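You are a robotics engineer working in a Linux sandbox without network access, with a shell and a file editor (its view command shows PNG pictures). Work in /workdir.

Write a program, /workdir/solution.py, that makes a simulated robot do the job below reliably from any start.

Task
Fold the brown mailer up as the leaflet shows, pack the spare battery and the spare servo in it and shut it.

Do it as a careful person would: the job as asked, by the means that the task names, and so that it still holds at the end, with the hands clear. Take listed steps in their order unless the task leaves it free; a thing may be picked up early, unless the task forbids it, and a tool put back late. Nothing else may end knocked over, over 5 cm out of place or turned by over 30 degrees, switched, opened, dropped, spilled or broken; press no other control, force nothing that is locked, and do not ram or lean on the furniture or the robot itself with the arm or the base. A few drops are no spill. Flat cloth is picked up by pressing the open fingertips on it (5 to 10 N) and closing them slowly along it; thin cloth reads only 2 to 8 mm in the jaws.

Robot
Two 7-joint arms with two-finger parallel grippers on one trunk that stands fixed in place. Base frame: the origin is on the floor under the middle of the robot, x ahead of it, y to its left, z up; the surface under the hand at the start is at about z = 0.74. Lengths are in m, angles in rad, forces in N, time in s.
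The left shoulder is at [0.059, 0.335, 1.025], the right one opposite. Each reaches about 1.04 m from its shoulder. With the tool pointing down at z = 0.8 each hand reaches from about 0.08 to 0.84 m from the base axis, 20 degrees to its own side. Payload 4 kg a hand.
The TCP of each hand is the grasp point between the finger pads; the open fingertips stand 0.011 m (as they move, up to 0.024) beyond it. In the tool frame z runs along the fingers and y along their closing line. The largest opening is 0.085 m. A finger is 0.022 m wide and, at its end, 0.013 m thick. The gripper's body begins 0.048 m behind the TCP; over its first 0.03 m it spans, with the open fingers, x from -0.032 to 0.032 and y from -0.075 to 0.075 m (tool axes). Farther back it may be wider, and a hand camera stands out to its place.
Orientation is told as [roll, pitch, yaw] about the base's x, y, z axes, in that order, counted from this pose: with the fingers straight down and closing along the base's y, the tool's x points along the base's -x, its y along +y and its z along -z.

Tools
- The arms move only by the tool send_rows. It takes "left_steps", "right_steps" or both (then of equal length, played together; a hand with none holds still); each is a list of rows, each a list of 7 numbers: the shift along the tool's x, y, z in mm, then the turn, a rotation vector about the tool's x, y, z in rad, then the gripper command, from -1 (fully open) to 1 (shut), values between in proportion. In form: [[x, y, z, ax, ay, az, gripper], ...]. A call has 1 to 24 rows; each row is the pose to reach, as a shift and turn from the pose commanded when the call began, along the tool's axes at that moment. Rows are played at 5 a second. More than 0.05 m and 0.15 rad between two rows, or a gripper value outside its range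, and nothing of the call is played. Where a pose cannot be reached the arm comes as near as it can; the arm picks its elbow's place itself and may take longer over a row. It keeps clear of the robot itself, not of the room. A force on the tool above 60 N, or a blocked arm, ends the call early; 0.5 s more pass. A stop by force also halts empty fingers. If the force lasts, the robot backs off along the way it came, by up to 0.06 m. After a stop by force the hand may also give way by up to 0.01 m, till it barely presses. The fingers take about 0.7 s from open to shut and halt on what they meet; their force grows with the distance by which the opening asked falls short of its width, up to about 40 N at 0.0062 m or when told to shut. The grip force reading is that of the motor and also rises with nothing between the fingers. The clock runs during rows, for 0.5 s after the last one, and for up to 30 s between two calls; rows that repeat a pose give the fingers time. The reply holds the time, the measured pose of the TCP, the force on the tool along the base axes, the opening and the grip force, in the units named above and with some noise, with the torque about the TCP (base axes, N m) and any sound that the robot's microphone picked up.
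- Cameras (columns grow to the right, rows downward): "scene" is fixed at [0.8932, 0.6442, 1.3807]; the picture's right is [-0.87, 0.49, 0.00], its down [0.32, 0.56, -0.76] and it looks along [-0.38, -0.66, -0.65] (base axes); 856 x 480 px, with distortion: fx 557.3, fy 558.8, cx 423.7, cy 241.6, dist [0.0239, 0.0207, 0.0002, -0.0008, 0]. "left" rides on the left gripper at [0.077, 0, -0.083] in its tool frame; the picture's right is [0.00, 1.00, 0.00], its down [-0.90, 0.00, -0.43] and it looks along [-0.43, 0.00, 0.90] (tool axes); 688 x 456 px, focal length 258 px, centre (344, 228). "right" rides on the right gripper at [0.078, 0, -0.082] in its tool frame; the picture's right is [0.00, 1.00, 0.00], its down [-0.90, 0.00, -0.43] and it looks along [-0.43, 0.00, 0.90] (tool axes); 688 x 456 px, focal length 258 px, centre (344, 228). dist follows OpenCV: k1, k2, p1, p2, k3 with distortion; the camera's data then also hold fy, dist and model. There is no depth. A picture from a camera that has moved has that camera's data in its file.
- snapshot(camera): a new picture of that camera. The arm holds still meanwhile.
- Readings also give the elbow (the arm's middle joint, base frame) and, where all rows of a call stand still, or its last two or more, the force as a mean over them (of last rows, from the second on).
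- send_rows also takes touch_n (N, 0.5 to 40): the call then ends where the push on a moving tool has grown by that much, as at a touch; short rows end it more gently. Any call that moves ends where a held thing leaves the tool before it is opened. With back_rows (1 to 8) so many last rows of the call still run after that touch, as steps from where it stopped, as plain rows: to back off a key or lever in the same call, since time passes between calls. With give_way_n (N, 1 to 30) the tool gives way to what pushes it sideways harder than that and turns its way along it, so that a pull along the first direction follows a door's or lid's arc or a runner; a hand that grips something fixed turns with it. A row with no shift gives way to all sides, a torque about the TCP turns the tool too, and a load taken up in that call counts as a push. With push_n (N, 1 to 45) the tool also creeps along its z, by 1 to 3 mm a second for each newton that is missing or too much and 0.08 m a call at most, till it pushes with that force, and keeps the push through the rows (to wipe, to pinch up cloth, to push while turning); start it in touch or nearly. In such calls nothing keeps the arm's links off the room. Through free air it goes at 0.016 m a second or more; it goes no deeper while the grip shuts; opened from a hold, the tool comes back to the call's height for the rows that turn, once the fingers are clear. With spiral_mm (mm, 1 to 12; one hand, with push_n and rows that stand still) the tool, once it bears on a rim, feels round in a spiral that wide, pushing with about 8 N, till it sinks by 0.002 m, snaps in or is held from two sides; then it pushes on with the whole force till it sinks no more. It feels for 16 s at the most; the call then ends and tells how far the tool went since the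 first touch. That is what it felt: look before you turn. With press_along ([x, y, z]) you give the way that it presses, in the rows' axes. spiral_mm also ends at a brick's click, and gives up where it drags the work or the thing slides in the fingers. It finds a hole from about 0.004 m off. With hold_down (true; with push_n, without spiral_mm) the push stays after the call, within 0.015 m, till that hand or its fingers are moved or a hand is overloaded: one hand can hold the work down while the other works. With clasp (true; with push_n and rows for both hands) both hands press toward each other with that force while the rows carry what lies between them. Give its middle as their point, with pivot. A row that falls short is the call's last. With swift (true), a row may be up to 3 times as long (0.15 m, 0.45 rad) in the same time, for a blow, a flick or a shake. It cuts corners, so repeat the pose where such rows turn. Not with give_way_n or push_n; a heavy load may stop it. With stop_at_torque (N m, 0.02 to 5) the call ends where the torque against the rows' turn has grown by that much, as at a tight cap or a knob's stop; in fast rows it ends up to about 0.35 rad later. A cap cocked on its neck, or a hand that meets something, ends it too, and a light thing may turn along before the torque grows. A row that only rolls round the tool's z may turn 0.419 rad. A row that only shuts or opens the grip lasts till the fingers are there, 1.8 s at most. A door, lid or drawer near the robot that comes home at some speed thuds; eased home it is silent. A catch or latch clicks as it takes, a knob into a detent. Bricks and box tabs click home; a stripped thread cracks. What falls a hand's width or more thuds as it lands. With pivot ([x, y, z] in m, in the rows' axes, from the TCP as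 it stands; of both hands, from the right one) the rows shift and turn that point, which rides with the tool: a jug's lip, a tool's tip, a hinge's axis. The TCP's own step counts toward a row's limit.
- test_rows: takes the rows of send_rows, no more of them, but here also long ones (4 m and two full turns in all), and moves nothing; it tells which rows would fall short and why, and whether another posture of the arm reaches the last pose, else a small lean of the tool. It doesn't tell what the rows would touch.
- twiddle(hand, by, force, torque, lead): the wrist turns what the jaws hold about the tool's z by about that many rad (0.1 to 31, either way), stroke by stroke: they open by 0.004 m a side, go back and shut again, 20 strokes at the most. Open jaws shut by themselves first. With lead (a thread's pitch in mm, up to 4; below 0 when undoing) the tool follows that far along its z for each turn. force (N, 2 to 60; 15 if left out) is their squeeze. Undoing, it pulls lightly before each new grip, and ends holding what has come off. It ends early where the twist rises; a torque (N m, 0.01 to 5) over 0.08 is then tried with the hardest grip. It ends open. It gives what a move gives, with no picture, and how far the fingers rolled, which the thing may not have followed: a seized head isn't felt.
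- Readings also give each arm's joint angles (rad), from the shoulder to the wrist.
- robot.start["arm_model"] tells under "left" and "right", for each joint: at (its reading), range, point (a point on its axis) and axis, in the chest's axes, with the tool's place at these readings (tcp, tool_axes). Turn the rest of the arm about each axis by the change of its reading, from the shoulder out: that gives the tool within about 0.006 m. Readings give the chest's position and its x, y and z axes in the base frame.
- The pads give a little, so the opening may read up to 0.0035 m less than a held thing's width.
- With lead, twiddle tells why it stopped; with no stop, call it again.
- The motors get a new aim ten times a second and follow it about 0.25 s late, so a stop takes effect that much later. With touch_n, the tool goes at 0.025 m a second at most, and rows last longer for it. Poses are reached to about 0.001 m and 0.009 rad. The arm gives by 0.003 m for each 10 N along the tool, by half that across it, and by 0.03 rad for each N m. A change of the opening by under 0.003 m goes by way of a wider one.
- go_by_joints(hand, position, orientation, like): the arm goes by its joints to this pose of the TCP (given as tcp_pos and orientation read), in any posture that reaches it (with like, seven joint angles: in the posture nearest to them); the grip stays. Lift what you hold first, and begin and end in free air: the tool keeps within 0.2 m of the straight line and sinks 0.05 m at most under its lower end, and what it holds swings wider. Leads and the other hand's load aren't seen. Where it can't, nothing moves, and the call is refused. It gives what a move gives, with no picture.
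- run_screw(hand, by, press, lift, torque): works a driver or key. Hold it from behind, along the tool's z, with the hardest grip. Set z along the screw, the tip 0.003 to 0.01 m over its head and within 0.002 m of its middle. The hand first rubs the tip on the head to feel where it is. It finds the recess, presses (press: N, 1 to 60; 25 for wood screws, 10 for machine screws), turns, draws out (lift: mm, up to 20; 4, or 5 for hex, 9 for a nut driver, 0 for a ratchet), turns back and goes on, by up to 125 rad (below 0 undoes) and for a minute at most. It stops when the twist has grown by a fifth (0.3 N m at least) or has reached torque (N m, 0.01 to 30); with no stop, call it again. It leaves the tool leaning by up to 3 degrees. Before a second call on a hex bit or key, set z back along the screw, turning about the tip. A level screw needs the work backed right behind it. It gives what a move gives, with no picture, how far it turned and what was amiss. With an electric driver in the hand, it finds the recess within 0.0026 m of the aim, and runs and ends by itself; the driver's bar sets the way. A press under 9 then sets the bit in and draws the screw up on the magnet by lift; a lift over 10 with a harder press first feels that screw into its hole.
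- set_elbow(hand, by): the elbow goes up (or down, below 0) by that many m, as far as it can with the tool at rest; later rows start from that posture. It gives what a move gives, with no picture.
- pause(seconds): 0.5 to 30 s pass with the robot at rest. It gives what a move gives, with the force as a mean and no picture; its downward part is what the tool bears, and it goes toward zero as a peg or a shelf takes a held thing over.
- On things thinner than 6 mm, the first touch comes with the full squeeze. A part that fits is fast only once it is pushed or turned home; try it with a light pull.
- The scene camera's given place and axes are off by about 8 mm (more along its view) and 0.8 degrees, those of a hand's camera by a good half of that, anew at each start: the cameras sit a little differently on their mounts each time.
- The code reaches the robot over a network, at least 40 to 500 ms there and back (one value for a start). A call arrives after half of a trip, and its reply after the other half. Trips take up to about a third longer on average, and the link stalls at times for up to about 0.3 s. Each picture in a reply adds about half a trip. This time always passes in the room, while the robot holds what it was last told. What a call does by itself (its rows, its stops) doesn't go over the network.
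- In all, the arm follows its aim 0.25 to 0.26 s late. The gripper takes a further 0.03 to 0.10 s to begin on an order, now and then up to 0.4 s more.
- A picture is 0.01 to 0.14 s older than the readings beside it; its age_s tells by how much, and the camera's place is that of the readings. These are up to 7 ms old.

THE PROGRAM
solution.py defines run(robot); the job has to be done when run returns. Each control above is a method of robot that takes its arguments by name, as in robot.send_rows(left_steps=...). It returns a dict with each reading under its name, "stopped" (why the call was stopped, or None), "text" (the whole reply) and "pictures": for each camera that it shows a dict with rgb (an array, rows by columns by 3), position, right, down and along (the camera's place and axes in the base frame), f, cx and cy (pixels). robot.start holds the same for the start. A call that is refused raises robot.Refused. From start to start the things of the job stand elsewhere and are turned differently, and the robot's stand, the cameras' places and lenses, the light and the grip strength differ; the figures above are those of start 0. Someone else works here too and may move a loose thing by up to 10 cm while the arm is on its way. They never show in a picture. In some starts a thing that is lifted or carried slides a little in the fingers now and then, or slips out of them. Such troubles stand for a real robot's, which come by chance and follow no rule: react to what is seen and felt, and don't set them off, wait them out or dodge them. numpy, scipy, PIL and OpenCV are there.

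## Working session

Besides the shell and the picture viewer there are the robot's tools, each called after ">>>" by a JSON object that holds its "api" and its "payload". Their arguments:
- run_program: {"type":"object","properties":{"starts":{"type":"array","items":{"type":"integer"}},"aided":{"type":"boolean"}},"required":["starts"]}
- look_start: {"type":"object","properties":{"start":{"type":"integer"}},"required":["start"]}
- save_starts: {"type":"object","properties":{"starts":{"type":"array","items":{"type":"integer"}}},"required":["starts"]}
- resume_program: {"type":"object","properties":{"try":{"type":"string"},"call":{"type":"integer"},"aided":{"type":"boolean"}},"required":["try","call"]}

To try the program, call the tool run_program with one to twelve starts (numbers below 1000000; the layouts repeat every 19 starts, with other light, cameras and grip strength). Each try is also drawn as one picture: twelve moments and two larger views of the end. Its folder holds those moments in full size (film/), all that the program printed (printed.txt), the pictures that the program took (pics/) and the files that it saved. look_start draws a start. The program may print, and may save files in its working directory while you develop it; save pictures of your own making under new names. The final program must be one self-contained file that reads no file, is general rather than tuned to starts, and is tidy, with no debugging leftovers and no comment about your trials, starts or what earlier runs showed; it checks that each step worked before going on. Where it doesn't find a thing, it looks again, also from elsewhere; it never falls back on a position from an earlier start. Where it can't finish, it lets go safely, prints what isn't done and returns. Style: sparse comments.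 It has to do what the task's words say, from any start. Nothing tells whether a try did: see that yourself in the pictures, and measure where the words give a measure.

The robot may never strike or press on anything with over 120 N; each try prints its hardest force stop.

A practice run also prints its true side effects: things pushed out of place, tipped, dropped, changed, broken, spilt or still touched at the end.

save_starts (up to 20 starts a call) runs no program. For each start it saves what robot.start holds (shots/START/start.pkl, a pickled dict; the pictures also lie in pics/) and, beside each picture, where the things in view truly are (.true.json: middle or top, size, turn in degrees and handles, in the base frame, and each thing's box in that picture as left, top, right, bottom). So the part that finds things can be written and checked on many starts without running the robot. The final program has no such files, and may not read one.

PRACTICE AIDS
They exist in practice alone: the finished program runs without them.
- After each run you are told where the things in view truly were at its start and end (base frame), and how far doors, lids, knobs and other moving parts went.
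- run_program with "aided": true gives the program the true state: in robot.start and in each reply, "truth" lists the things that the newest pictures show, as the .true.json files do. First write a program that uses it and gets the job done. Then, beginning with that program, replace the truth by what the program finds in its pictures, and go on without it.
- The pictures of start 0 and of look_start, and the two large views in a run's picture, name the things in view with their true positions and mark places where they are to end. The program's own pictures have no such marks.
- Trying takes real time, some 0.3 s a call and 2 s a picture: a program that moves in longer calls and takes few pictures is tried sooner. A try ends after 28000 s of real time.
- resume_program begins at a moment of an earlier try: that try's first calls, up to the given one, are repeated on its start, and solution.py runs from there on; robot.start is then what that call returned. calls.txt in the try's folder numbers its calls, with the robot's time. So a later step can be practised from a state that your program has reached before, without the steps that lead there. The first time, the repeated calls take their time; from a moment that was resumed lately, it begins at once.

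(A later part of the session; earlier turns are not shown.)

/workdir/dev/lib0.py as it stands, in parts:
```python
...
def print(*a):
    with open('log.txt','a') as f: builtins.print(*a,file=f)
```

```bash
cd /workdir; ls dev runs | head -80; cat dev/lib0.py
```

```text
dev:
e1.py
e10.py
e2.py
e3.py
e4.py
e5.py
e6.py
e7.py
e8.py
e9.py
lib0.py
lib1.py
log.sh
model.py
sim.py

runs:
002_start8
003_start16
004_start16
005_start16
006_start16
007_start16
008_start16
009_start16
010_start16
011_start16
012_start16
013_start16
014_start16
015_start16
016_start10
017_start10
018_start10
019_start10
020_start10
021_start10
022_start10
022_start13
022_start7
import numpy as np
from scipy.spatial.transform import Rotation as Rot
np.set_printoptions(precision=1,suppress=True,linewidth=200)
DOWN=np.diag([-1.,1.,-1.])
def rpy(R): return Rot.from_matrix(R@DOWN.T).as_euler('xyz').tolist()
def from_rpy(a): return Rot.from_euler('xyz',a).as_matrix()@DOWN
def rot(axis,deg):
    if isinstance(axis,str): axis=np.eye(3)['xyz'.index(axis)]
    axis=np.array(axis,float)
    return Rot.from_rotvec(axis/np.linalg.norm(axis)*np.radians(deg)).as_matrix()
def V(*a): return np.array(a,float)
def grip_of(gap): return float(np.clip(1-2*gap/85.,-1,1))
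class Rig:
    "mm everywhere"
    def __init__(s,robot):
        s.robot=robot; s.last=robot.start; s.cmd={}; s.gap={}
        for h in ('left','right'):
            s.sync(h); g=s.last[h+'_finger_gap']*1000; s.gap[h]=85. if g>83 else 0. if g<2 else g
        s.T={}; s.note(robot.start)
    def note(s,r):
        for t in r.get('truth') or []: s.T[t['name'].replace('brown mailer ','')]=dict(t,at=s.last['clock'])
    def pos(s,h): return np.array(s.last[h+'_tcp_pos'])*1000
    def ori(s,h): return from_rpy(s.last[h+'_orientation'])
    def force(s,h): return np.array(s.last[h+'_ft_force'])
    def sync(s,h): s.cmd[h]=(s.pos(h),s.ori(h))
    def snap(s,cam):
        r=s.robot.snapshot(camera=cam); s.note(r); s.fresh=[t['name'].replace('brown mailer ','') for t in r.get('truth') or []]; return r['pictures'][cam]
    def angles(s,*cams,only=None):
        seen=set()
        for c in cams: s.snap(c); seen|=set(s.fresh)
        short=lambda n:''.join(w[0] for w in n.split()).upper()
        m=s.T['brown mailer']
        print('  t=%.0f'%s.last['clock'],m['centre'],m['yaw'],m['tilt'],' '.join('%s=%.0f'%(short(n),s.T[n]['now']) for n in sorted(seen) if 'now' in s.T[n] and (abs(s.T[n]['now'])>.5 or short(n)==only)))
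    def play(s,paths,**kw):
        n=max(len(p) for p in paths.values())
        paths={h:list(p)+[p[-1]]*(n-len(p)) for h,p in paths.items()}
        for i in range(0,n,24):
            args={}
            for h,p in paths.items():
                p0,R0=s.cmd[h]
                args[h+'_steps']=[[*map(float,R0.T@(q-p0)),*map(float,Rot.from_matrix(R0.T@R).as_rotvec()),grip_of(g)] for q,R,g in p[i:i+24]]
            s.last=s.robot.send_rows(**args,**kw)
            for h,p in paths.items():
                q,R,g=p[i:i+24][-1]; s.cmd[h]=(q,R); s.gap[h]=g
            short='out of reach' in s.last['text']
            if short: print('  SHORT',notes(s))
            if s.last['stopped'] or 'push_n' in kw or short:
                for h in paths: s.sync(h)
                if s.last['stopped'] or short: return s.last['stopped'] or 'short'
    def path(s,h,ways,step=25,turn=.12):
        p0,R0=s.cmd[h]; g0=s.gap[h]; out=[]
        for w in ways:
            p,R,g=(list(w)+[None,None])[:3]
            p=p0 if p is None else np.array(p,float); R=R0 if R is None else R; g=g0 if g is None else g
            rv=Rot.from_matrix(R0.T@R).as_rotvec()
            n=max(1,int(np.ceil(max(np.linalg.norm(p-p0)/step,np.linalg.norm(rv)/turn))))
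            out+=[(p0+(p-p0)*k/n,R0@Rot.from_rotvec(rv*k/n).as_matrix(),g0+(g-g0)*k/n) for k in range(1,n+1)]
            p0,R0,g0=p,R,g
        return out
    def go(s,h,p=None,R=None,g=None,step=25,**kw): return s.play({h:s.path(h,[(p,R,g)],step)},**kw)
    def via(s,h,ways,step=25,**kw): return s.play({h:s.path(h,ways,step)},**kw)
    def joints(s,h,p,R,**kw):
        s.last=s.robot.go_by_joints(hand=h,position=(np.array(p)/1000).tolist(),orientation=rpy(R),**kw); s.cmd[h]=(np.array(p,float),R)
    def extra(s): return [l for l in s.last['text'].split('\n') if not l.startswith(('left_','right_','chest','clock'))]
CAM_AXES=np.array([[0,1,0],[-.903,0,-.4295],[-.4295,0,.903]]).T
CAM_AT=V(77.5,0,-82.5)
def unit(v): v=np.array(v,float); return v/np.linalg.norm(v)
def cam_pose(at,target,up):
    d=unit(np.array(target,float)-at); right=unit(np.cross(d,up)); down=np.cross(d,right)
    R=Rot.from_matrix(np.array([right,down,d]).T@CAM_AXES.T).as_matrix()
    return np.array(at,float)-R@CAM_AT,R
FLAT={'back wall':(0,73.1),'front wall':(0,-72.5),'left back ear':(-94.9,71.4),'left front ear':(-94.9,-71.4),'right back ear':(94.9,71.4),'right front ear':(94.9,-71.4),
'left inner wall':(-163.8,0),'right inner wall':(163.8,0),'left outer wall':(-105.1,0),'right outer wall':(105.1,0),'left wall top':(-134.9,0),'right wall top':(134.9,0),
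'left lid wing':(-86.2,144.4),'right lid wing':(86.2,144.4),'lid':(0,144.4),'tuck flap':(0,212.1),'brown mailer':(0,0)}
PIV={'back wall':(0,46.5),'front wall':(0,-46.5),'left outer wall':(-78.3,0),'right outer wall':(78.3,0)}
class Frame:
    def __init__(s,x,y,yaw,z=740.): s.o=V(x,y,z); s.yaw=yaw; s.R=rot('z',yaw)
    def p(s,*a): return s.o+s.R@np.array(a if len(a)==3 else a[0],float)
    def inv(s,p): return s.R.T@(p-s.o)
def true_frame(r):
    m=r.T['brown mailer']; A=[(0,0)]; B=[m['centre'][:2]]
    fresh={n:t for n,t in r.T.items() if t['at']==m['at']}
    flat=all(abs(t.get('now',0))<1 for n,t in fresh.items() if n in FLAT)
    for n,t in fresh.items():
        if n in PIV: A.append(PIV[n]); B.append(t['pivot'][:2])
        if flat and n in FLAT: A.append(FLAT[n]); B.append(t['centre'][:2])
    A=np.array(A,float); B=np.array(B)*1000; a=A-A.mean(0); b=B-B.mean(0)
    yaw=np.degrees(np.arctan2((a[:,0]*b[:,1]-a[:,1]*b[:,0]).sum(),(a*b).sum())) if len(A)>2 else m['yaw']
    yaw=m['yaw']+np.clip((yaw-m['yaw']+180)%360-180,-.5,.5)
    o=B.mean(0)-rot('z',yaw)[:2,:2]@A.mean(0)
    return Frame(*o,yaw)
def hand(cam,lx=0,ly=0):
    "camera side at heading cam (deg); wrist leaning by lx, ly (deg) toward +x, +y"
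    R=rot('z',cam-180)@DOWN
    a=np.hypot(lx,ly)
    return rot((-ly,lx,0),a)@R if a else R
def tip_len(g): return float(np.interp(g,[0,10,20,40,60,85],[24,24.3,24.1,22.5,19,11]))
def tcp(F,tip,R,g=0,off=(0,0,0)):
    Rw=F.R@R
    return F.p(tip)-Rw@(V(0,0,tip_len(g))+off),Rw,g
def low(R,g=0):
    return 11*abs(R[2,0])+(g/2+6.5)*abs(R[2,1])
def skew(a): return np.array([[0,-a[2],a[1]],[a[2],0,-a[0]],[-a[1],a[0],0]])
class Kin:
    def __init__(s,start,h):
        m=start['arm_model'][h]; s.h=h; s.side=1 if h=='left' else -1
        s.at=np.array(m['at']); s.lim=np.array(m['range']); s.o=np.array(start['chest position'])*1000
        s.pt=np.array(m['point'])*1000+s.o; s.ax=np.array(m['axis']); s.ax/=np.linalg.norm(s.ax,axis=1)[:,None]
        s.tcp=np.array(m['tcp'])*1000+s.o; s.R=Rot.from_matrix(np.array(m['tool_axes']).T).as_matrix()
        s.K=[skew(a) for a in s.ax]; s.K2=[k@k for k in s.K]
    def fk(s,q):
        R=np.eye(3); t=np.zeros(3); P=np.zeros((7,3)); A=np.zeros((7,3))
        for i in range(7):
            P[i]=R@s.pt[i]+t; A[i]=R@s.ax[i]; d=q[i]-s.at[i]
            R=R@(np.eye(3)+np.sin(d)*s.K[i]+(1-np.cos(d))*s.K2[i]); t=P[i]-R@s.pt[i]
        return R@s.tcp+t,R@s.R,P,A
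    def ik(s,p,R,q,rest=None,n=40):
        q=np.array(q,float)
        for k in range(n):
            p1,R1,P,A=s.fk(q)
            e=np.r_[(p-p1)/300,Rot.from_matrix(R@R1.T).as_rotvec()]
            J=np.vstack([np.cross(A,p1-P).T/300,A.T])
            Ji=J.T@np.linalg.inv(J@J.T+1e-3*np.eye(6))
            dq=Ji@e
            if rest is not None and k<n-5:
                w=np.array([.3,0,.3,0,.05,0,0])*(rest-q); dq+=w-Ji@(J@w)
            q+=dq*min(1,.5/(np.abs(dq).max()+1e-9))
            q[[0,2,4,6]]=(q[[0,2,4,6]]+np.pi)%(2*np.pi)-np.pi
            q[[1,3,5]]=np.clip(q[[1,3,5]],s.lim[[1,3,5],0],s.lim[[1,3,5],1])
            if rest is None and np.abs(e).max()<1e-4: break
        return q,np.abs(e).max()
REST=np.array([-.2,.4,-.5,1.6,.2,1.3,0])
def jump(r,h,p,R,g=None):
    k=Kin(r.robot.start,h); q,e=k.ik(p,R,REST,REST)
    r.joints(h,p,R,like=np.clip(q,k.lim[:,0],k.lim[:,1]).tolist())
    print('  jump',h,'ik',np.degrees(q),'%.3f'%e,'got',np.degrees(r.last[h+'_joint angles']))
    if g is not None and g!=r.gap[h]: r.go(h,g=g)
def notes(r): return [l[:200] for l in r.extra() if 'joints allow' not in l and 'by as much as was asked' not in l]
import builtins
def print(*a):
    with open('log.txt','a') as f: builtins.print(*a,file=f)
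```

```bash
cd /workdir; cat dev/e4.py | head -60; echo ------; cat dev/lib1.py; echo ------; cat dev/e8.py; echo -----; cat dev/e10.py
```

```text
def tip(r,F,h): return F.inv(r.pos(h)+r.ori(h)[:,2]*tip_len(r.gap[h]))
def rep(r,F,tag,h):
    print(tag,'tip',tip(r,F,h),'err',F.R.T@(r.pos(h)-r.cmd[h][0]),'f',F.R.T@r.force(h),'g%.0f'%(r.last[h+'_finger_gap']*1000),(r.last['stopped'] or '')[:17],notes(r) or '')
def hold(r,F,h,x,y,R,n=30,g=0,along=(0,0,-1)):
    r.via(h,[tcp(F,(x,y,low(R,g)+7),R,g)])
    r.go(h,r.cmd[h][0]-V(0,0,10),step=1.5,touch_n=2)
    r.play({h:[(*r.cmd[h],g)]*7},push_n=n,hold_down=True,press_along=(r.cmd[h][1].T@F.R@unit(along)).tolist()); rep(r,F,'hold',h)
def up(r,h,d=80): r.sync(h); r.via(h,[(r.cmd[h][0]+V(0,0,8),),(r.cmd[h][0]+V(0,0,d),)])
cosd=lambda a:np.cos(np.radians(a)); sind=lambda a:np.sin(np.radians(a))
------
X,Y,Z=np.eye(3)
def put(tip,R,g=0,at=(0,0)):
    "mailer-frame pose with the point `at` of the fingertip plane on tip"
    return np.array(tip,float)-R@V(at[0],at[1],tip_len(g)),R,g
def world(F,poses): return [(F.p(p),F.R@R,g) for p,R,g in poses]
def rise(pose,*d): return (pose[0]+V(*d),*pose[1:])
def heading(R):
    "camera heading and lean rotation of a hand orientation"
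    lean=Rot.align_vectors([-R[:,2]],[V(0,0,1)])[0]; x=lean.inv().apply(R[:,0])
    return np.degrees(np.arctan2(x[1],x[0])),lean.as_rotvec()
TIP=np.array([(a*x,b*y,z) for x,y,z in ((11,6.5,0),(7.5,13,-6)) for a in (1,-1) for b in (1,-1)])
def bulge(R,d): return float((TIP@R.T@d).max())
def against(hinge,out,up,a,L,s,R):
    "shut fingers on the outer side of a flap at angle a, their end s from its free edge"
    u=out*cosd(a)+up*sind(a); n=out*sind(a)-up*cosd(a); edge=hinge+L*u+1.5*n
    k=np.cross(out,up); z=unit(R[:,2]-k*(R[:,2]@k)); m=np.cross(k,z)
    if z@n>0: return put(edge+s*z+m*bulge(R,-m),R)
    return put(edge-s*u+n*bulge(R,-n),R)
class Bot(Rig):
    def q(s,h): return np.array(s.last[h+'_joint angles'])
    def glide(s,h,p,R,g,top=None,spin=0):
        p0,R0=s.cmd[h]; g0=s.gap[h]
        a0,l0=heading(R0); a1,l1=heading(R); da=(a1-a0+180)%360-180+360*spin
        top=max(p0[2],p[2]) if top is None else max(top,p0[2],p[2])
        A=V(*p0[:2],top); B=V(*p[:2],top)
        n=int(max(1,np.ceil(np.linalg.norm(B-A)/45),np.ceil(np.hypot(np.radians(da),np.linalg.norm(l1-l0))/.135)))
        out=[(p0+(A-p0)*k,R0,g0) for k in np.linspace(0,1,int(np.ceil((top-p0[2])/45))+1)[1:]]
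        out+=[(A+(B-A)*k,Rot.from_rotvec(l0+(l1-l0)*k).as_matrix()@hand(a0+da*k),g0+(g-g0)*k) for k in np.linspace(0,1,n+1)[1:]]
        return out+[(B+(p-B)*k,R,g) for k in np.linspace(0,1,int(np.ceil((top-p[2])/35))+1)[1:]]
    def route(s,h,P,top=None):
        side=1 if h=='left' else -1; sh=V(59,335*side,0)
        def j7(p,R):
            w=p-R[:,2]*311-sh; return (np.degrees(np.arctan2(w[1],w[0]))-heading(R)[0])*side
        now=np.degrees(s.q(h)[6]); a=j7(*s.cmd[h]); a+=360*round((now-a)/360); b=(j7(*P[:2])+180)%360-180
        a0,a1=heading(s.cmd[h][1])[0],heading(P[1])[0]; da=(a1-a0+180)%360-180
        spin=int(round((-(b-a)*side-da)/360))
        return s.glide(h,*P,top,spin),b
    def reach(s,top=None,**goal):
        R={h:s.route(h,P,top) for h,P in goal.items()}
        s.play({h:v[0] for h,v in R.items()})
        for h in goal: print('  reach',h,np.degrees(s.q(h)).round(),'j7 guess %.0f'%R[h][1])
def press(r,F,h,x,y,R,n=35,g=0,z=3,along=(0,0,-1),top=None,**other):
    P=put((x,y,low(R,g)+z+2),R,g)
    r.reach(top,**{h:world(F,[rise(P,0,0,12)])[0]},**other); r.via(h,world(F,[rise(P,0,0,3),P]))
    r.play({h:[(*r.cmd[h],g)]*8},push_n=n,hold_down=True,press_along=(r.cmd[h][1].T@F.R@unit(along)).tolist()); rep(r,F,'hold',h)
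def look(r,*c):
    r.angles(*c); return true_frame(r)
def pry(r,F,h,hinge,out,L,R,ov,amax=55,top=None):
    hinge=V(*hinge,0); e=abs(R[:,0]@out)*11+abs(R[:,1]@out)*6.5
    at=lambda a,rad,z: put(hinge+rad*(out*cosd(a)+Z*sind(a))+out*e+Z*z,R)
    r.reach(top,**{h:world(F,[at(0,L+6,14)])[0]})
    r.via(h,world(F,[at(0,L+7,4),at(0,L+7,0),at(0,L+6,-1.5),at(0,L+3,-2),at(0,L,-2.5),at(0,L-3,-3.3),at(0,L-ov*.7,-4),at(0,L-ov,-4.5),at(0,L-ov,-4.5)])); rep(r,F,'push',h)
    r.via(h,world(F,[at(a,L-ov,-4.5+min(a,30)/10) for a in [2,4,6,*np.arange(9,amax+1,4),amax,amax]])); rep(r,F,'lifted',h)
    r.via(h,world(F,[at(amax,L-ov/2,0),at(amax,L+2,0),at(amax-5,L+10,0)]))
def herd(r,F,G):
    "two fingers in opposite inner corners carry the flat blank from F to G"
    turn=(G.yaw-F.yaw+180)%360-180; M=Frame(*(F.o+G.o)[:2]/2,F.yaw+turn/2)
    def pose(h,play,z):
        s=1 if h=='left' else -1; d=M.p(-s*125,s*58,0)-V(59,335*s,0)
        cam=90*round((np.degrees(np.arctan2(d[1],d[0]))-M.yaw)/90); R=hand(cam)
        ex,ey=(11,6.5) if cam%180==0 else (6.5,11)
        return put((-s*(117+ex+play),s*(48+ey+play),z),R)
    H=('left','right')
    r.reach(900,**{h:world(F,[pose(h,8,15)])[0] for h in H})
    n=int(max(np.linalg.norm(G.o-F.o)/10,abs(turn)/4))+2; ks=(1-np.cos(np.linspace(0,np.pi,n+1)[1:]))/2
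    Fs=[Frame(*(F.o+(G.o-F.o)*k)[:2],F.yaw+turn*k) for k in ks]
    r.play({h:world(F,[pose(h,8,4),pose(h,8,1),pose(h,4,1),pose(h,.7,1)])+[world(K,[pose(h,.7,1)])[0] for K in Fs]+world(G,[pose(h,.7,1)]) for h in H})
    for h in H: rep(r,G,'herd',h)
    r.play({h:world(G,[pose(h,4,1),pose(h,6,10),pose(h,6,50),pose(h,6,90)]) for h in H})
def back_pose(R,a,lid,tk,s,x=0):
    u=lambda b:Y*cosd(b)+Z*sind(b)
    return against(V(x,46.5,1.5)+53.1*u(a)+89.5*u(a+lid),Y,Z,a+lid+tk,47,s,R)
------
def back_path(R,T,amax,x=0):
    out=[]
    for a in [0,1.5,3,*np.arange(6,amax,4.5),amax,amax]:
        lid=min(a,6); tk=T+min(a,5); u=lambda b:Y*cosd(b)+Z*sind(b)
        hinge=V(x,46.5,1.5)+53.1*u(a)+89.5*u(a+lid)
        out.append(against(hinge,Y,Z,a+lid+tk,47,np.interp(a,[0,20],[14,24]),R))
    return out
def run(robot):
    r=Bot(robot); F=true_frame(r)
    R=hand(-90)
    press(r,F,'right',25,155,hand(-62,15,-30),30,top=900,left=world(F,[put((-30,260,120),R)])[0])
    pry(r,F,'left',(-15,189.1),Y,47,R,9)
    r.go('left',r.cmd['left'][0]+F.R@V(0,20,30)); F=look(r,'left','right')
    if r.T['tuck flap']['now']<10: return
    up(r,'right',30)
    R=hand(-90,0,15)
    P=back_path(R,r.T['tuck flap']['now'],142)
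    press(r,F,'right',168,0,hand(90,28,0),25,top=830,left=world(F,[rise(P[0],0,12,40)])[0])
    r.via('left',world(F,[rise(P[0],0,12,0),rise(P[0],0,4,0)])); rep(r,F,'start','left')
    for k in range(0,len(P),9):
        r.via('left',world(F,P[k:k+9])); rep(r,F,'fold','left'); r.angles('left')
    r.via('left',world(F,P[::-1][:18])); r.angles('left')
    r.go('left',r.cmd['left'][0]+F.R@V(0,20,40)); r.angles('left','scene')
-----
def run(robot):
    r=Bot(robot); F=true_frame(r)
    edge,y,dw={308:(188,150,(3,6,12)),354:(185,120,(0,20)),376:(262,170,(10,10))}[round(r.T['brown mailer']['centre'][0]*1000)]
    herd(r,F,Frame(edge+73,y,-90)); F=look(r,'left','right')
    R=hand(90,8,0)
    def P(a):
        p=against(V(28,-46.5,1.5),-Y,Z,a,52,np.interp(a,[0,45,70],[10,10,15]),R)
        return rise(p,*(Y*cosd(a)-Z*sind(a))*np.interp(a,[0,25,45,90],[10,9,5,3]))
    press(r,F,'left',-38,25,hand(135,-22,22),33,right=world(F,[rise(P(0),0,-22,30)])[0])
    r.via('right',world(F,[rise(P(0),0,-16,0),rise(P(0),0,-10,0),rise(P(0),0,-5,0),P(0),P(0)])); rep(r,F,'push','right')
    r.via('right',world(F,[P(a) for a in [2,5,9,14,20,27,35,43]])); rep(r,F,'fold','right'); r.angles('right')
    r.via('right',world(F,[P(a) for a in [*np.arange(52,142,10),142,142]])); rep(r,F,'fold','right'); r.angles('right')
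    for k,dwell in enumerate(dw):
        if k: r.via('right',world(F,[P(a) for a in [*np.arange(70,142,15),142,142]]))
        if dwell: robot.pause(seconds=dwell)
        r.via('right',world(F,[P(a) for a in [*np.arange(135,100,-12),*np.arange(100,58,-6)]])); print('dwell',dwell); r.angles('right')
```

```bash
cd /workdir; cat dev/model.py; echo -----; cat dev/sim.py; cat dev/log.sh; ls shots/0 shots/0/pics; ls start0/pics
```

```text
def arc(cx,cy,r,a0,a1,n=4): return [(cx+r*np.cos(a),cy+r*np.sin(a)) for a in np.radians(np.linspace(a0,a1,n))]
def both(half): return half+[(-x,y) for x,y in half[::-1]]
def build_panels():
    "name: (parent, hinge point, hinge axis, outline) in the flat blank, mm"
    P={'floor':(None,None,None,both([(78.3,-46.5),(78.3,46.5)])),
       'front':('floor',(0,-46.5),(-1,0),both(arc(0,-98.5,10,90,0)+[(75,-98.5),(75,-46.5)])),
       'back':('floor',(0,46.5),(1,0),both([(75,46.5),(75,99.6)])),
       'lid':('back',(0,99.6),(1,0),both([(67.3,99.6),(67.3,189.1)])),
       'tuck':('lid',(0,189.1),(1,0),both([(62,189.1)]+arc(40,213.5,22,0,90,5)))}
    ear=[(75,49),(113,49),(117,53),(117,81.5),(92,96.5),(75,97.5)]
    side={'ear_f':('front',75,[(x,-y) for x,y in ear]),'ear_b':('back',75,ear),
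          'outer':('floor',78.3,[(78.3,-48),(131.3,-48),(131.3,48),(78.3,48)]),
          'top':('outer',131.3,[(131.3,-44),(138.2,-44),(138.2,44),(131.3,44)]),
          'inner':('top',138.2,[(138.2,-44),(189,-41),(189,-9),(191.5,-8),(191.5,8),(189,9),(189,41),(138.2,44)]),
          'wing':('lid',67.3,[(67.3,102),(76,104),(85,109),(94,117),(102,127),(111.3,143),(111.3,167),(67.3,182)])}
    for s,t in ((1,'_r'),(-1,'_l')):
        for n,(par,x,poly) in side.items():
            P[n+t]=(par+t if par in side else par,(s*x,0),(0,-s),[(s*a,b) for a,b in poly])
    return P
PANELS=build_panels()
def fold(ang):
    "name -> (R,t): flat point (x,y,z) to folded place"
    T={}
    for n,(par,pt,ax,_) in PANELS.items():
        if par is None: T[n]=(np.eye(3),np.zeros(3)); continue
        R=rot((*ax,0),ang.get(n,0.)); c=V(*pt,1.5); Rp,tp=T[par]
        T[n]=(Rp@R,Rp@(c-R@c)+tp)
    return T
def hand_boxes(g):
    t=tip_len(g); B=[]
    for s in (1,-1):
        for nm,x,y0,y1,z0,z1 in (('pad',11,g/2,g/2+6.5,t-37.5,t),('back',7.5,g/2+6.5,g/2+13,t-39,t-6),('knuckle',13.5,g/2+1,g/2+31 if g<60 else g/2+25,t-58,t-39),
                              ('inknuckle',19.5,max(2,g/2-12),g/2+16,-60,t-45),('link',19.5,45,75,-98,-36)):
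            B.append((nm,V(-x,min(s*y0,s*y1),z0),V(x,max(s*y0,s*y1),z1)))
    B+=[('body',V(-32,-42,-100),V(32,42,-48)),('base',V(-36,-36,-160),V(36,36,-100)),('wrist',V(-42,-42,-330),V(42,42,-160)),
        ('cam',V(62,-15,-120),V(101,15,-82)),('bracket',V(36,-12,-128),V(65,12,-102)),('vision',V(36,-46,-195),V(88,46,-150))]
    return B
-----
import sys,os,pickle,cv2,functools,builtins
import numpy as np
exec(open('/workdir/dev/lib0.py').read()); exec(open('/workdir/dev/model.py').read()); exec(open('/workdir/dev/e4.py').read())
print=builtins.print
@functools.lru_cache(None)
def hand_pts(g):
    pts=[];names=[]
    for nm,lo,hi in hand_boxes(g):
        ax=[np.linspace(lo[i],hi[i],max(2,int((hi[i]-lo[i])/(4 if nm in('pad','back','knuckle') else 9))+1)) for i in range(3)]
        G=np.stack(np.meshgrid(*ax),-1).reshape(-1,3); G=G[((G==lo)|(G==hi)).any(1)]
        pts.append(G); names+=[nm]*len(G)
    return np.vstack(pts),np.array(names)
def poly_dist(P,poly):
    A=np.array(poly); B=np.roll(A,-1,0); d=B-A; w=P[:,None]-A
    t=np.clip((w*d).sum(-1)/np.maximum((d*d).sum(-1),1e-9),0,1); D=np.linalg.norm(w-t[...,None]*d,axis=-1).min(1)
    c=((A[:,1]>P[:,None,1])!=(B[:,1]>P[:,None,1]))&(P[:,None,0]<A[:,0]+w[...,1]*d[:,0]/np.where(d[:,1]==0,1e-9,d[:,1]))
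    return np.where(c.sum(1)%2,0,D)
def clear(pose,ang,touch=(),limit=40):
    "pose in mailer frame; worst (dist, hand part, panel), pads may meet the panels in touch"
    p,R,g=pose; H,N=hand_pts(round(g)); W=H@R.T+p; out=[]
    fing=np.isin(N,('pad','back'))
    m=~fing; i=W[m,2].argmin(); out.append((W[m,2][i]-3,N[m][i],'table'))
    for n,(Rn,tn) in fold(ang).items():
        L=(W-tn)@Rn; poly=np.array(PANELS[n][3]); m=(abs(L[:,2]-1.5)<limit)&(L[:,:2]>poly.min(0)-limit).all(1)&(L[:,:2]<poly.max(0)+limit).all(1)
        if n in touch or abs(Rn[2,2])>.999 and tn[2]<1: m&=~fing
        if not m.any(): continue
        D=np.hypot(poly_dist(L[m,:2],poly),L[m,2]-1.5)-1.5; i=D.argmin(); out.append((D[i],N[m][i],n))
    return min(out)
def between(a,b):
    H,N=hand_pts(round(a[2])); L=(H@a[1].T+a[0]-b[0])@b[1]; out=[]
    for nm,lo,hi in hand_boxes(b[2]):
        D=np.linalg.norm(np.maximum(0,np.maximum(lo-L,L-hi)),axis=1); i=D.argmin(); out.append((D[i],N[i],nm))
    return min(out)
F0=Frame(0,0,0,0)
def fmt(c): return '%.0f %s/%s'%c
def draw(ang,poses,az=-60,el=30,size=480,scale=1.2,centre=(0,0,70)):
    d=V(cosd(az)*cosd(el),sind(az)*cosd(el),sind(el)); r=unit(np.cross([0,0,1.],d)); u=np.cross(d,r)
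    zb=np.full((size,size),-1e9); im=np.full((size,size,3),235,'u1'); Y,X=np.mgrid[:size,:size]
    def face(P,col):
        Q=np.c_[(P-centre)@r*scale+size/2,size/2-(P-centre)@u*scale,(P-centre)@d]
        n=np.cross(Q-Q.mean(0),np.roll(Q,-1,0)-Q.mean(0)).sum(0)
        if abs(n[2])<1e-6: return
        m=np.zeros((size,size),'u1'); q=np.round(Q[:,:2]).astype('i4'); cv2.fillPoly(m,[q],1); cv2.polylines(m,[q],True,2)
        z=np.clip(Q[0,2]-(n[0]*(X-Q[0,0])+n[1]*(Y-Q[0,1]))/n[2],Q[:,2].min(),Q[:,2].max()); k=(m>0)&(z>zb-.5)
        nn=unit(np.cross(P-P.mean(0),np.roll(P,-1,0)-P.mean(0)).sum(0)); zb[k]=z[k]; im[k]=np.array(col)*(.6+.4*abs(nn@unit((.3,-.5,.8)))); im[k&(m==2)]=30
    for n,(R,t) in fold(ang).items(): face(np.array([(*q,1.5) for q in PANELS[n][3]])@R.T+t,(100,170,225))
    for (p,R,g),col in zip(poses,((220,140,120),(120,200,120))):
        for nm,lo,hi in hand_boxes(g):
            for a in range(3):
                b,c=(a+1)%3,(a+2)%3
                for e in (lo,hi):
                    P=np.zeros((4,3)); P[:,a]=e[a]; P[:,b]=[lo[b],hi[b],hi[b],lo[b]]; P[:,c]=[lo[c],lo[c],hi[c],hi[c]]; face(P@R.T+p,col)
    return im
START=pickle.load(open('/workdir/shots/16/start.pkl','rb')); KIN={h:Kin(START,h) for h in ('left','right')}
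#!/bin/bash
d=$(ls -d /workdir/runs/* | tail -${1:-1} | head -1); echo $d; cat $d/log.txt
shots/0:
pics
start.pkl

shots/0/pics:
000_left.json
000_left.png
000_left.true.json
000_right.json
000_right.png
000_right.true.json
000_scene.json
000_scene.png
000_scene.true.json
000_left.json
000_left.png
000_right.json
000_right.png
000_scene.json
000_scene.png
```

View /workdir/start0/pics/000_scene.png

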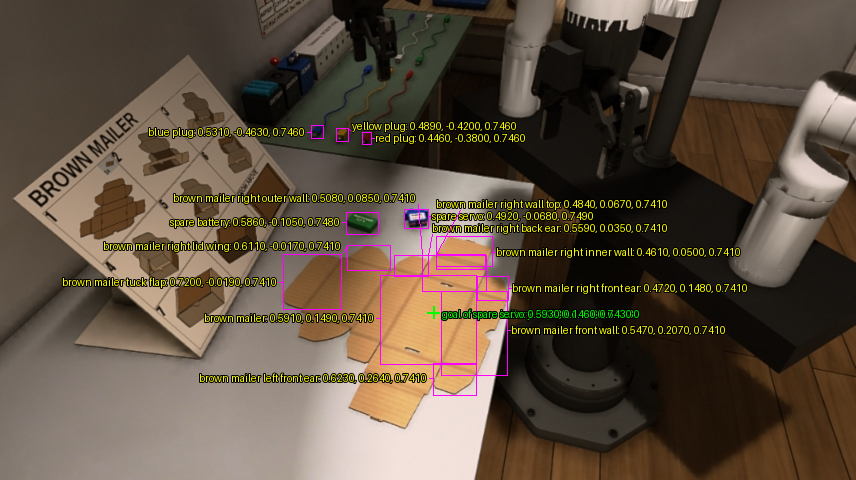

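```bash
cd /workdir; cat tmp/top.py; ls tmp; ls runs/020_start10 runs/020_start10/pics runs/020_start10/film; cat runs/020_start10/log.txt; cat runs/022_start10/log.txt
```

```text
import json,numpy as np,cv2,sys
sys.path.insert(0,'tmp'); from rect import rect
out=[]
for i in range(19):
    ims=[]
    for c in ['scene','left','right']:
        w=rect(f'shots/{i}/pics/000_{c}.png',[0,0],-90,z=.74,x0=-.65,x1=.45,y0=.1,y1=.95,s=340)
        ims.append(w.astype(float))
    w=np.max([im/max(1,np.percentile(im,97))*230 for im in ims],0)
    w=np.clip(w,0,255).astype('u1')
    for y in np.arange(-.4,.7,.2): x=int((.65-y)*340); cv2.line(w,(x,0),(x,999),(0,0,255) if abs(y)<.01 else (0,160,0),1)
    for x in np.arange(.2,1,.2): y=int((.95-x)*340); cv2.line(w,(0,y),(999,y),(0,160,0),1)
    cv2.putText(w,str(i),(5,20),0,.7,(0,0,255),2); out.append(w)
out.append(out[0]*0)
cv2.imwrite('tmp/a.png',np.vstack([np.hstack(out[k*5:k*5+5]) for k in range(4)]))
a.png
all0.png
all1.png
g.py
geo.py
rect.py
t.py
top.py
runs/020_start10:
calls.txt
film
film.png
log.txt
pics
printed.txt
solution.py

runs/020_start10/film:
00_0s.png
01_5s.png
02_12s.png
03_18s.png
04_26s.png
05_32s.png
06_32s.png
07_38s.png
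08_44s.png
09_50s.png
10_51s.png
11_51s.png

runs/020_start10/pics:
000_left.json
000_left.png
000_right.json
000_right.png
000_scene.json
000_scene.png
012_left.json
012_left.png
013_right.json
013_right.png
023_left.json
023_left.png
026_left.json
026_left.png
028_left.json
028_left.png
031_left.json
031_left.png
033_left.json
033_left.png
036_left.json
036_left.png
037_scene.json
037_scene.png
  reach right [ 82.  50.  42. 115.  61. -17.  87.] j7 guess 158
  reach left [ -5.  47. -45.  80.  34.  67. 132.] j7 guess 157
hold tip [ 25.6 156.    8.4] err [0. 0. 0.] f [ 5.4 -7.3 30.5] g0  
  reach left [ -1.  55. -39.  86.  40.  54. 126.] j7 guess 155
push tip [-14.7 247.4  -0.1] err [0.2 8.8 4.4] f [ 0.6 12.8  3.4] g0  
lifted tip [-17.2 229.6  35.3] err [-2.2  7.3  5.7] f [-0.8 10.7  6.5] g0  
  t=19 [0.307, 0.108, 0.742] -85.0 0 RLW=1 TF=21
  reach right [ -5.  46. -38. 133.  -5.   0. -11.] j7 guess -18
  reach left [  0.  62. -43.  65.  30.  77. 136.] j7 guess 156
hold tip [167.8   1.3   4.1] err [0. 0. 0.] f [-0.5 -2.4 24.4] g0  
start tip [  0.  245.8   2.8] err [0.1 1.1 2.2] f [-0.5  3.1  3.9] g0  
fold tip [ -0.3 195.8  91.8] err [-0.2 -0.1  0.1] f [-0.7  1.3  0. ] g0  
  t=35 [0.305, 0.107, 0.742] -85.0 0 BW=17 L=14 RLW=1 TF=39
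fold tip [  0.2  93.6 162.2] err [ 0.2 -1.9 -0.1] f [0.1 1.3 1.3] g0  
  t=38 [0.305, 0.107, 0.742] -85.0 0 BW=57 L=22 RLW=1 TF=30
fold tip [ -0.6 -24.7 151.3] err [-0.6 -0.7  0.1] f [ 0.1  0.2 -0.3] g0  
  t=41 [0.305, 0.107, 0.741] -85.0 0 BW=99 L=19 RLW=1 TF=29
fold tip [ -0.4 -94.4  87.1] err [-0.3 -0.7 -0.1] f [-1.   0.2  0.1] g0  
  t=44 [0.305, 0.107, 0.741] -85.0 0 BW=134 L=17 RLW=1 TF=25
  t=49 [0.305, 0.107, 0.742] -85.0 0 BW=72 L=9 RLW=1 TF=23
  t=50 [0.305, 0.107, 0.742] -85.0 0 BW=70 L=8 RLW=1 TF=23
  reach left [  6.  32. -13. 130.  19.  20. -39.] j7 guess -20
  reach right [ 46.  35. -16. 122.  21.  25.  16.] j7 guess 36
herd tip [-125.3   60.7    1. ] err [-1.  1.  0.] f [-2.8  1.3 -0.1] g0  
herd tip [131.2 -55.1   0.4] err [ 2.3  0.1 -0.6] f [ 2.9 -1.3  0. ] g0  
  t=13 [0.264, 0.148, 0.742] -90.0 0 
  reach left [-13.  42. -23. 124. -15.  37. -39.] j7 guess -49
  reach right [ 81.  37.   4. 113. -11.  23. -67.] j7 guess -78
hold tip [-37.3  25.6   8. ] err [0. 0. 0.] f [-1.5  0.7 31.8] g0  
  SHORT ["right hand out of reach, approached as far as the arm can: row 2 (row 2: the arm would meet the robot's body; short by 0.016 m and 0.0 rad)"]
push tip [  28.1 -117.8    6. ] err [0. 0. 0.] f [0.7 0.4 0.5] g0  ["right hand out of reach, approached as far as the arm can: row 2 (row 2: the arm would meet the robot's body; short by 0.016 m and 0.0 rad)"]
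  SHORT ["right hand out of reach, approached as far as the arm can: row 1 (row 1: the arm would meet the robot's body; short by 0.023 m and 0.0 rad)"]
fold tip [  28.1 -118.     6.2] err [0. 0. 0.] f [ 0.8 -0.3 -0.8] g0  ["right hand out of reach, approached as far as the arm can: row 1 (row 1: the arm would meet the robot's body; short by 0.023 m and 0.0 rad)"]
  t=23 [0.264, 0.148, 0.741] -90.0 0 
fold tip [ 26.4 -25.8  27.1] err [-1.5 -0.5 -2.4] f [-0.7 -0.1  0.6] g0  
  t=26 [0.264, 0.148, 0.741] -90.0 0 
dwell 3
  t=33 [0.264, 0.148, 0.741] -90.0 0 
dwell 6
  t=45 [0.264, 0.148, 0.741] -90.0 0 
dwell 12
  t=63 [0.264, 0.148, 0.741] -90.0 0 
```

```bash
cd /workdir; python tmp/top.py; cat shots/0/pics/000_scene.true.json | python -c "
import json,sys
d=json.load(sys.stdin)
for t in (d if isinstance(d,list) else d['things']): print(t)
" | cut -c1-400
```

```text
{'name': 'brown mailer', 'centre': [0.591, 0.149, 0.741], 'size': [0.156, 0.093, 0.003], 'yaw': -142.0, 'tilt': 0, 'foot_top_z': [0.74, 0.743], 'box': [380, 275, 476, 364]}
{'name': 'spare battery', 'centre': [0.586, -0.105, 0.748], 'size': [0.052, 0.03, 0.016], 'yaw': 123.0, 'tilt': 0, 'foot_top_z': [0.74, 0.756], 'box': [346, 212, 378, 234]}
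{'name': 'brown mailer inside', 'top': [0.593, 0.146, 0.743], 'size': [0.112, 0.066], 'yaw': -142.0}
{'name': 'spare servo', 'centre': [0.492, -0.068, 0.749], 'size': [0.045, 0.037, 0.017], 'yaw': 160.0, 'tilt': 0, 'foot_top_z': [0.74, 0.757], 'box': [404, 209, 428, 228]}
{'name': 'red plug', 'centre': [0.446, -0.38, 0.746], 'size': [0.013, 0.013, 0.046], 'yaw': -45.0, 'tilt': 90, 'foot_top_z': [0.739, 0.754], 'box': [362, 132, 371, 144]}
{'name': 'brown mailer right lid wing', 'centre': [0.611, -0.017, 0.741], 'handles': [[0.603, -0.035, 0.741]], 'moves': 'turns', 'axis': [-0.61, 0.79, 0.0], 'pivot': [0.625, -0.005, 0.741], 'now': 0.0, 'shut_open': [90.0, 0.0], 'box': [347, 245, 390, 270]}
{'name': 'brown mailer front wall', 'centre': [0.547, 0.207, 0.741], 'moves': 'turns', 'axis': [0.79, 0.61, 0.0], 'pivot': [0.563, 0.186, 0.741], 'now': 0.0, 'shut_open': [90.0, 0.0], 'box': [441, 291, 507, 375]}
{'name': 'brown mailer right front ear', 'centre': [0.472, 0.148, 0.741], 'handles': [[0.463, 0.136, 0.741]], 'moves': 'turns', 'axis': [-0.61, 0.79, 0.0], 'pivot': [0.487, 0.162, 0.741], 'now': -0.0, 'shut_open': [90.0, 0.0], 'box': [477, 276, 508, 300]}
{'name': 'yellow plug', 'centre': [0.489, -0.42, 0.746], 'size': [0.017, 0.013, 0.049], 'yaw': -45.0, 'tilt': 90, 'foot_top_z': [0.74, 0.753], 'box': [336, 128, 348, 141]}
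{'name': 'brown mailer right back ear', 'centre': [0.559, 0.035, 0.741], 'handles': [[0.546, 0.029, 0.741]], 'moves': 'turns', 'axis': [-0.61, 0.79, 0.0], 'pivot': [0.577, 0.045, 0.741], 'now': 0.0, 'shut_open': [90.0, 0.0], 'box': [394, 255, 428, 276]}
{'name': 'brown mailer left front ear', 'centre': [0.623, 0.264, 0.741], 'handles': [[0.636, 0.27, 0.741]], 'moves': 'turns', 'axis': [0.61, -0.79, 0.0], 'pivot': [0.605, 0.254, 0.741], 'now': -0.0, 'shut_open': [90.0, 0.0], 'box': [433, 363, 476, 395]}
{'name': 'brown mailer right inner wall', 'centre': [0.461, 0.05, 0.741], 'handles': [[0.447, 0.038, 0.741]], 'moves': 'turns', 'axis': [-0.61, 0.79, 0.0], 'pivot': [0.482, 0.065, 0.741], 'now': -0.0, 'shut_open': [90.0, 0.0], 'box': [436, 236, 492, 266]}
{'name': 'brown mailer right wall top', 'centre': [0.484, 0.067, 0.741], 'moves': 'turns', 'axis': [-0.61, 0.79, 0.0], 'pivot': [0.487, 0.069, 0.741], 'now': -0.0, 'shut_open': [90.0, 0.0], 'box': [436, 254, 485, 269]}
{'name': 'brown mailer right outer wall', 'centre': [0.508, 0.085, 0.741], 'moves': 'turns', 'axis': [-0.61, 0.79, 0.0], 'pivot': [0.529, 0.102, 0.741], 'now': -0.0, 'shut_open': [90.0, 0.0], 'box': [422, 255, 486, 291]}
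{'name': 'blue plug', 'centre': [0.531, -0.463, 0.746], 'size': [0.017, 0.013, 0.049], 'yaw': -45.0, 'tilt': 90, 'foot_top_z': [0.74, 0.753], 'box': [311, 125, 323, 138]}
{'name': 'brown mailer tuck flap', 'centre': [0.72, -0.019, 0.741], 'handles': [[0.73, -0.031, 0.741]], 'moves': 'turns', 'axis': [-0.79, -0.61, 0.0], 'pivot': [0.706, 0.0, 0.741], 'now': -0.0, 'shut_open': [90.0, 0.0], 'box': [283, 254, 341, 309]}
```

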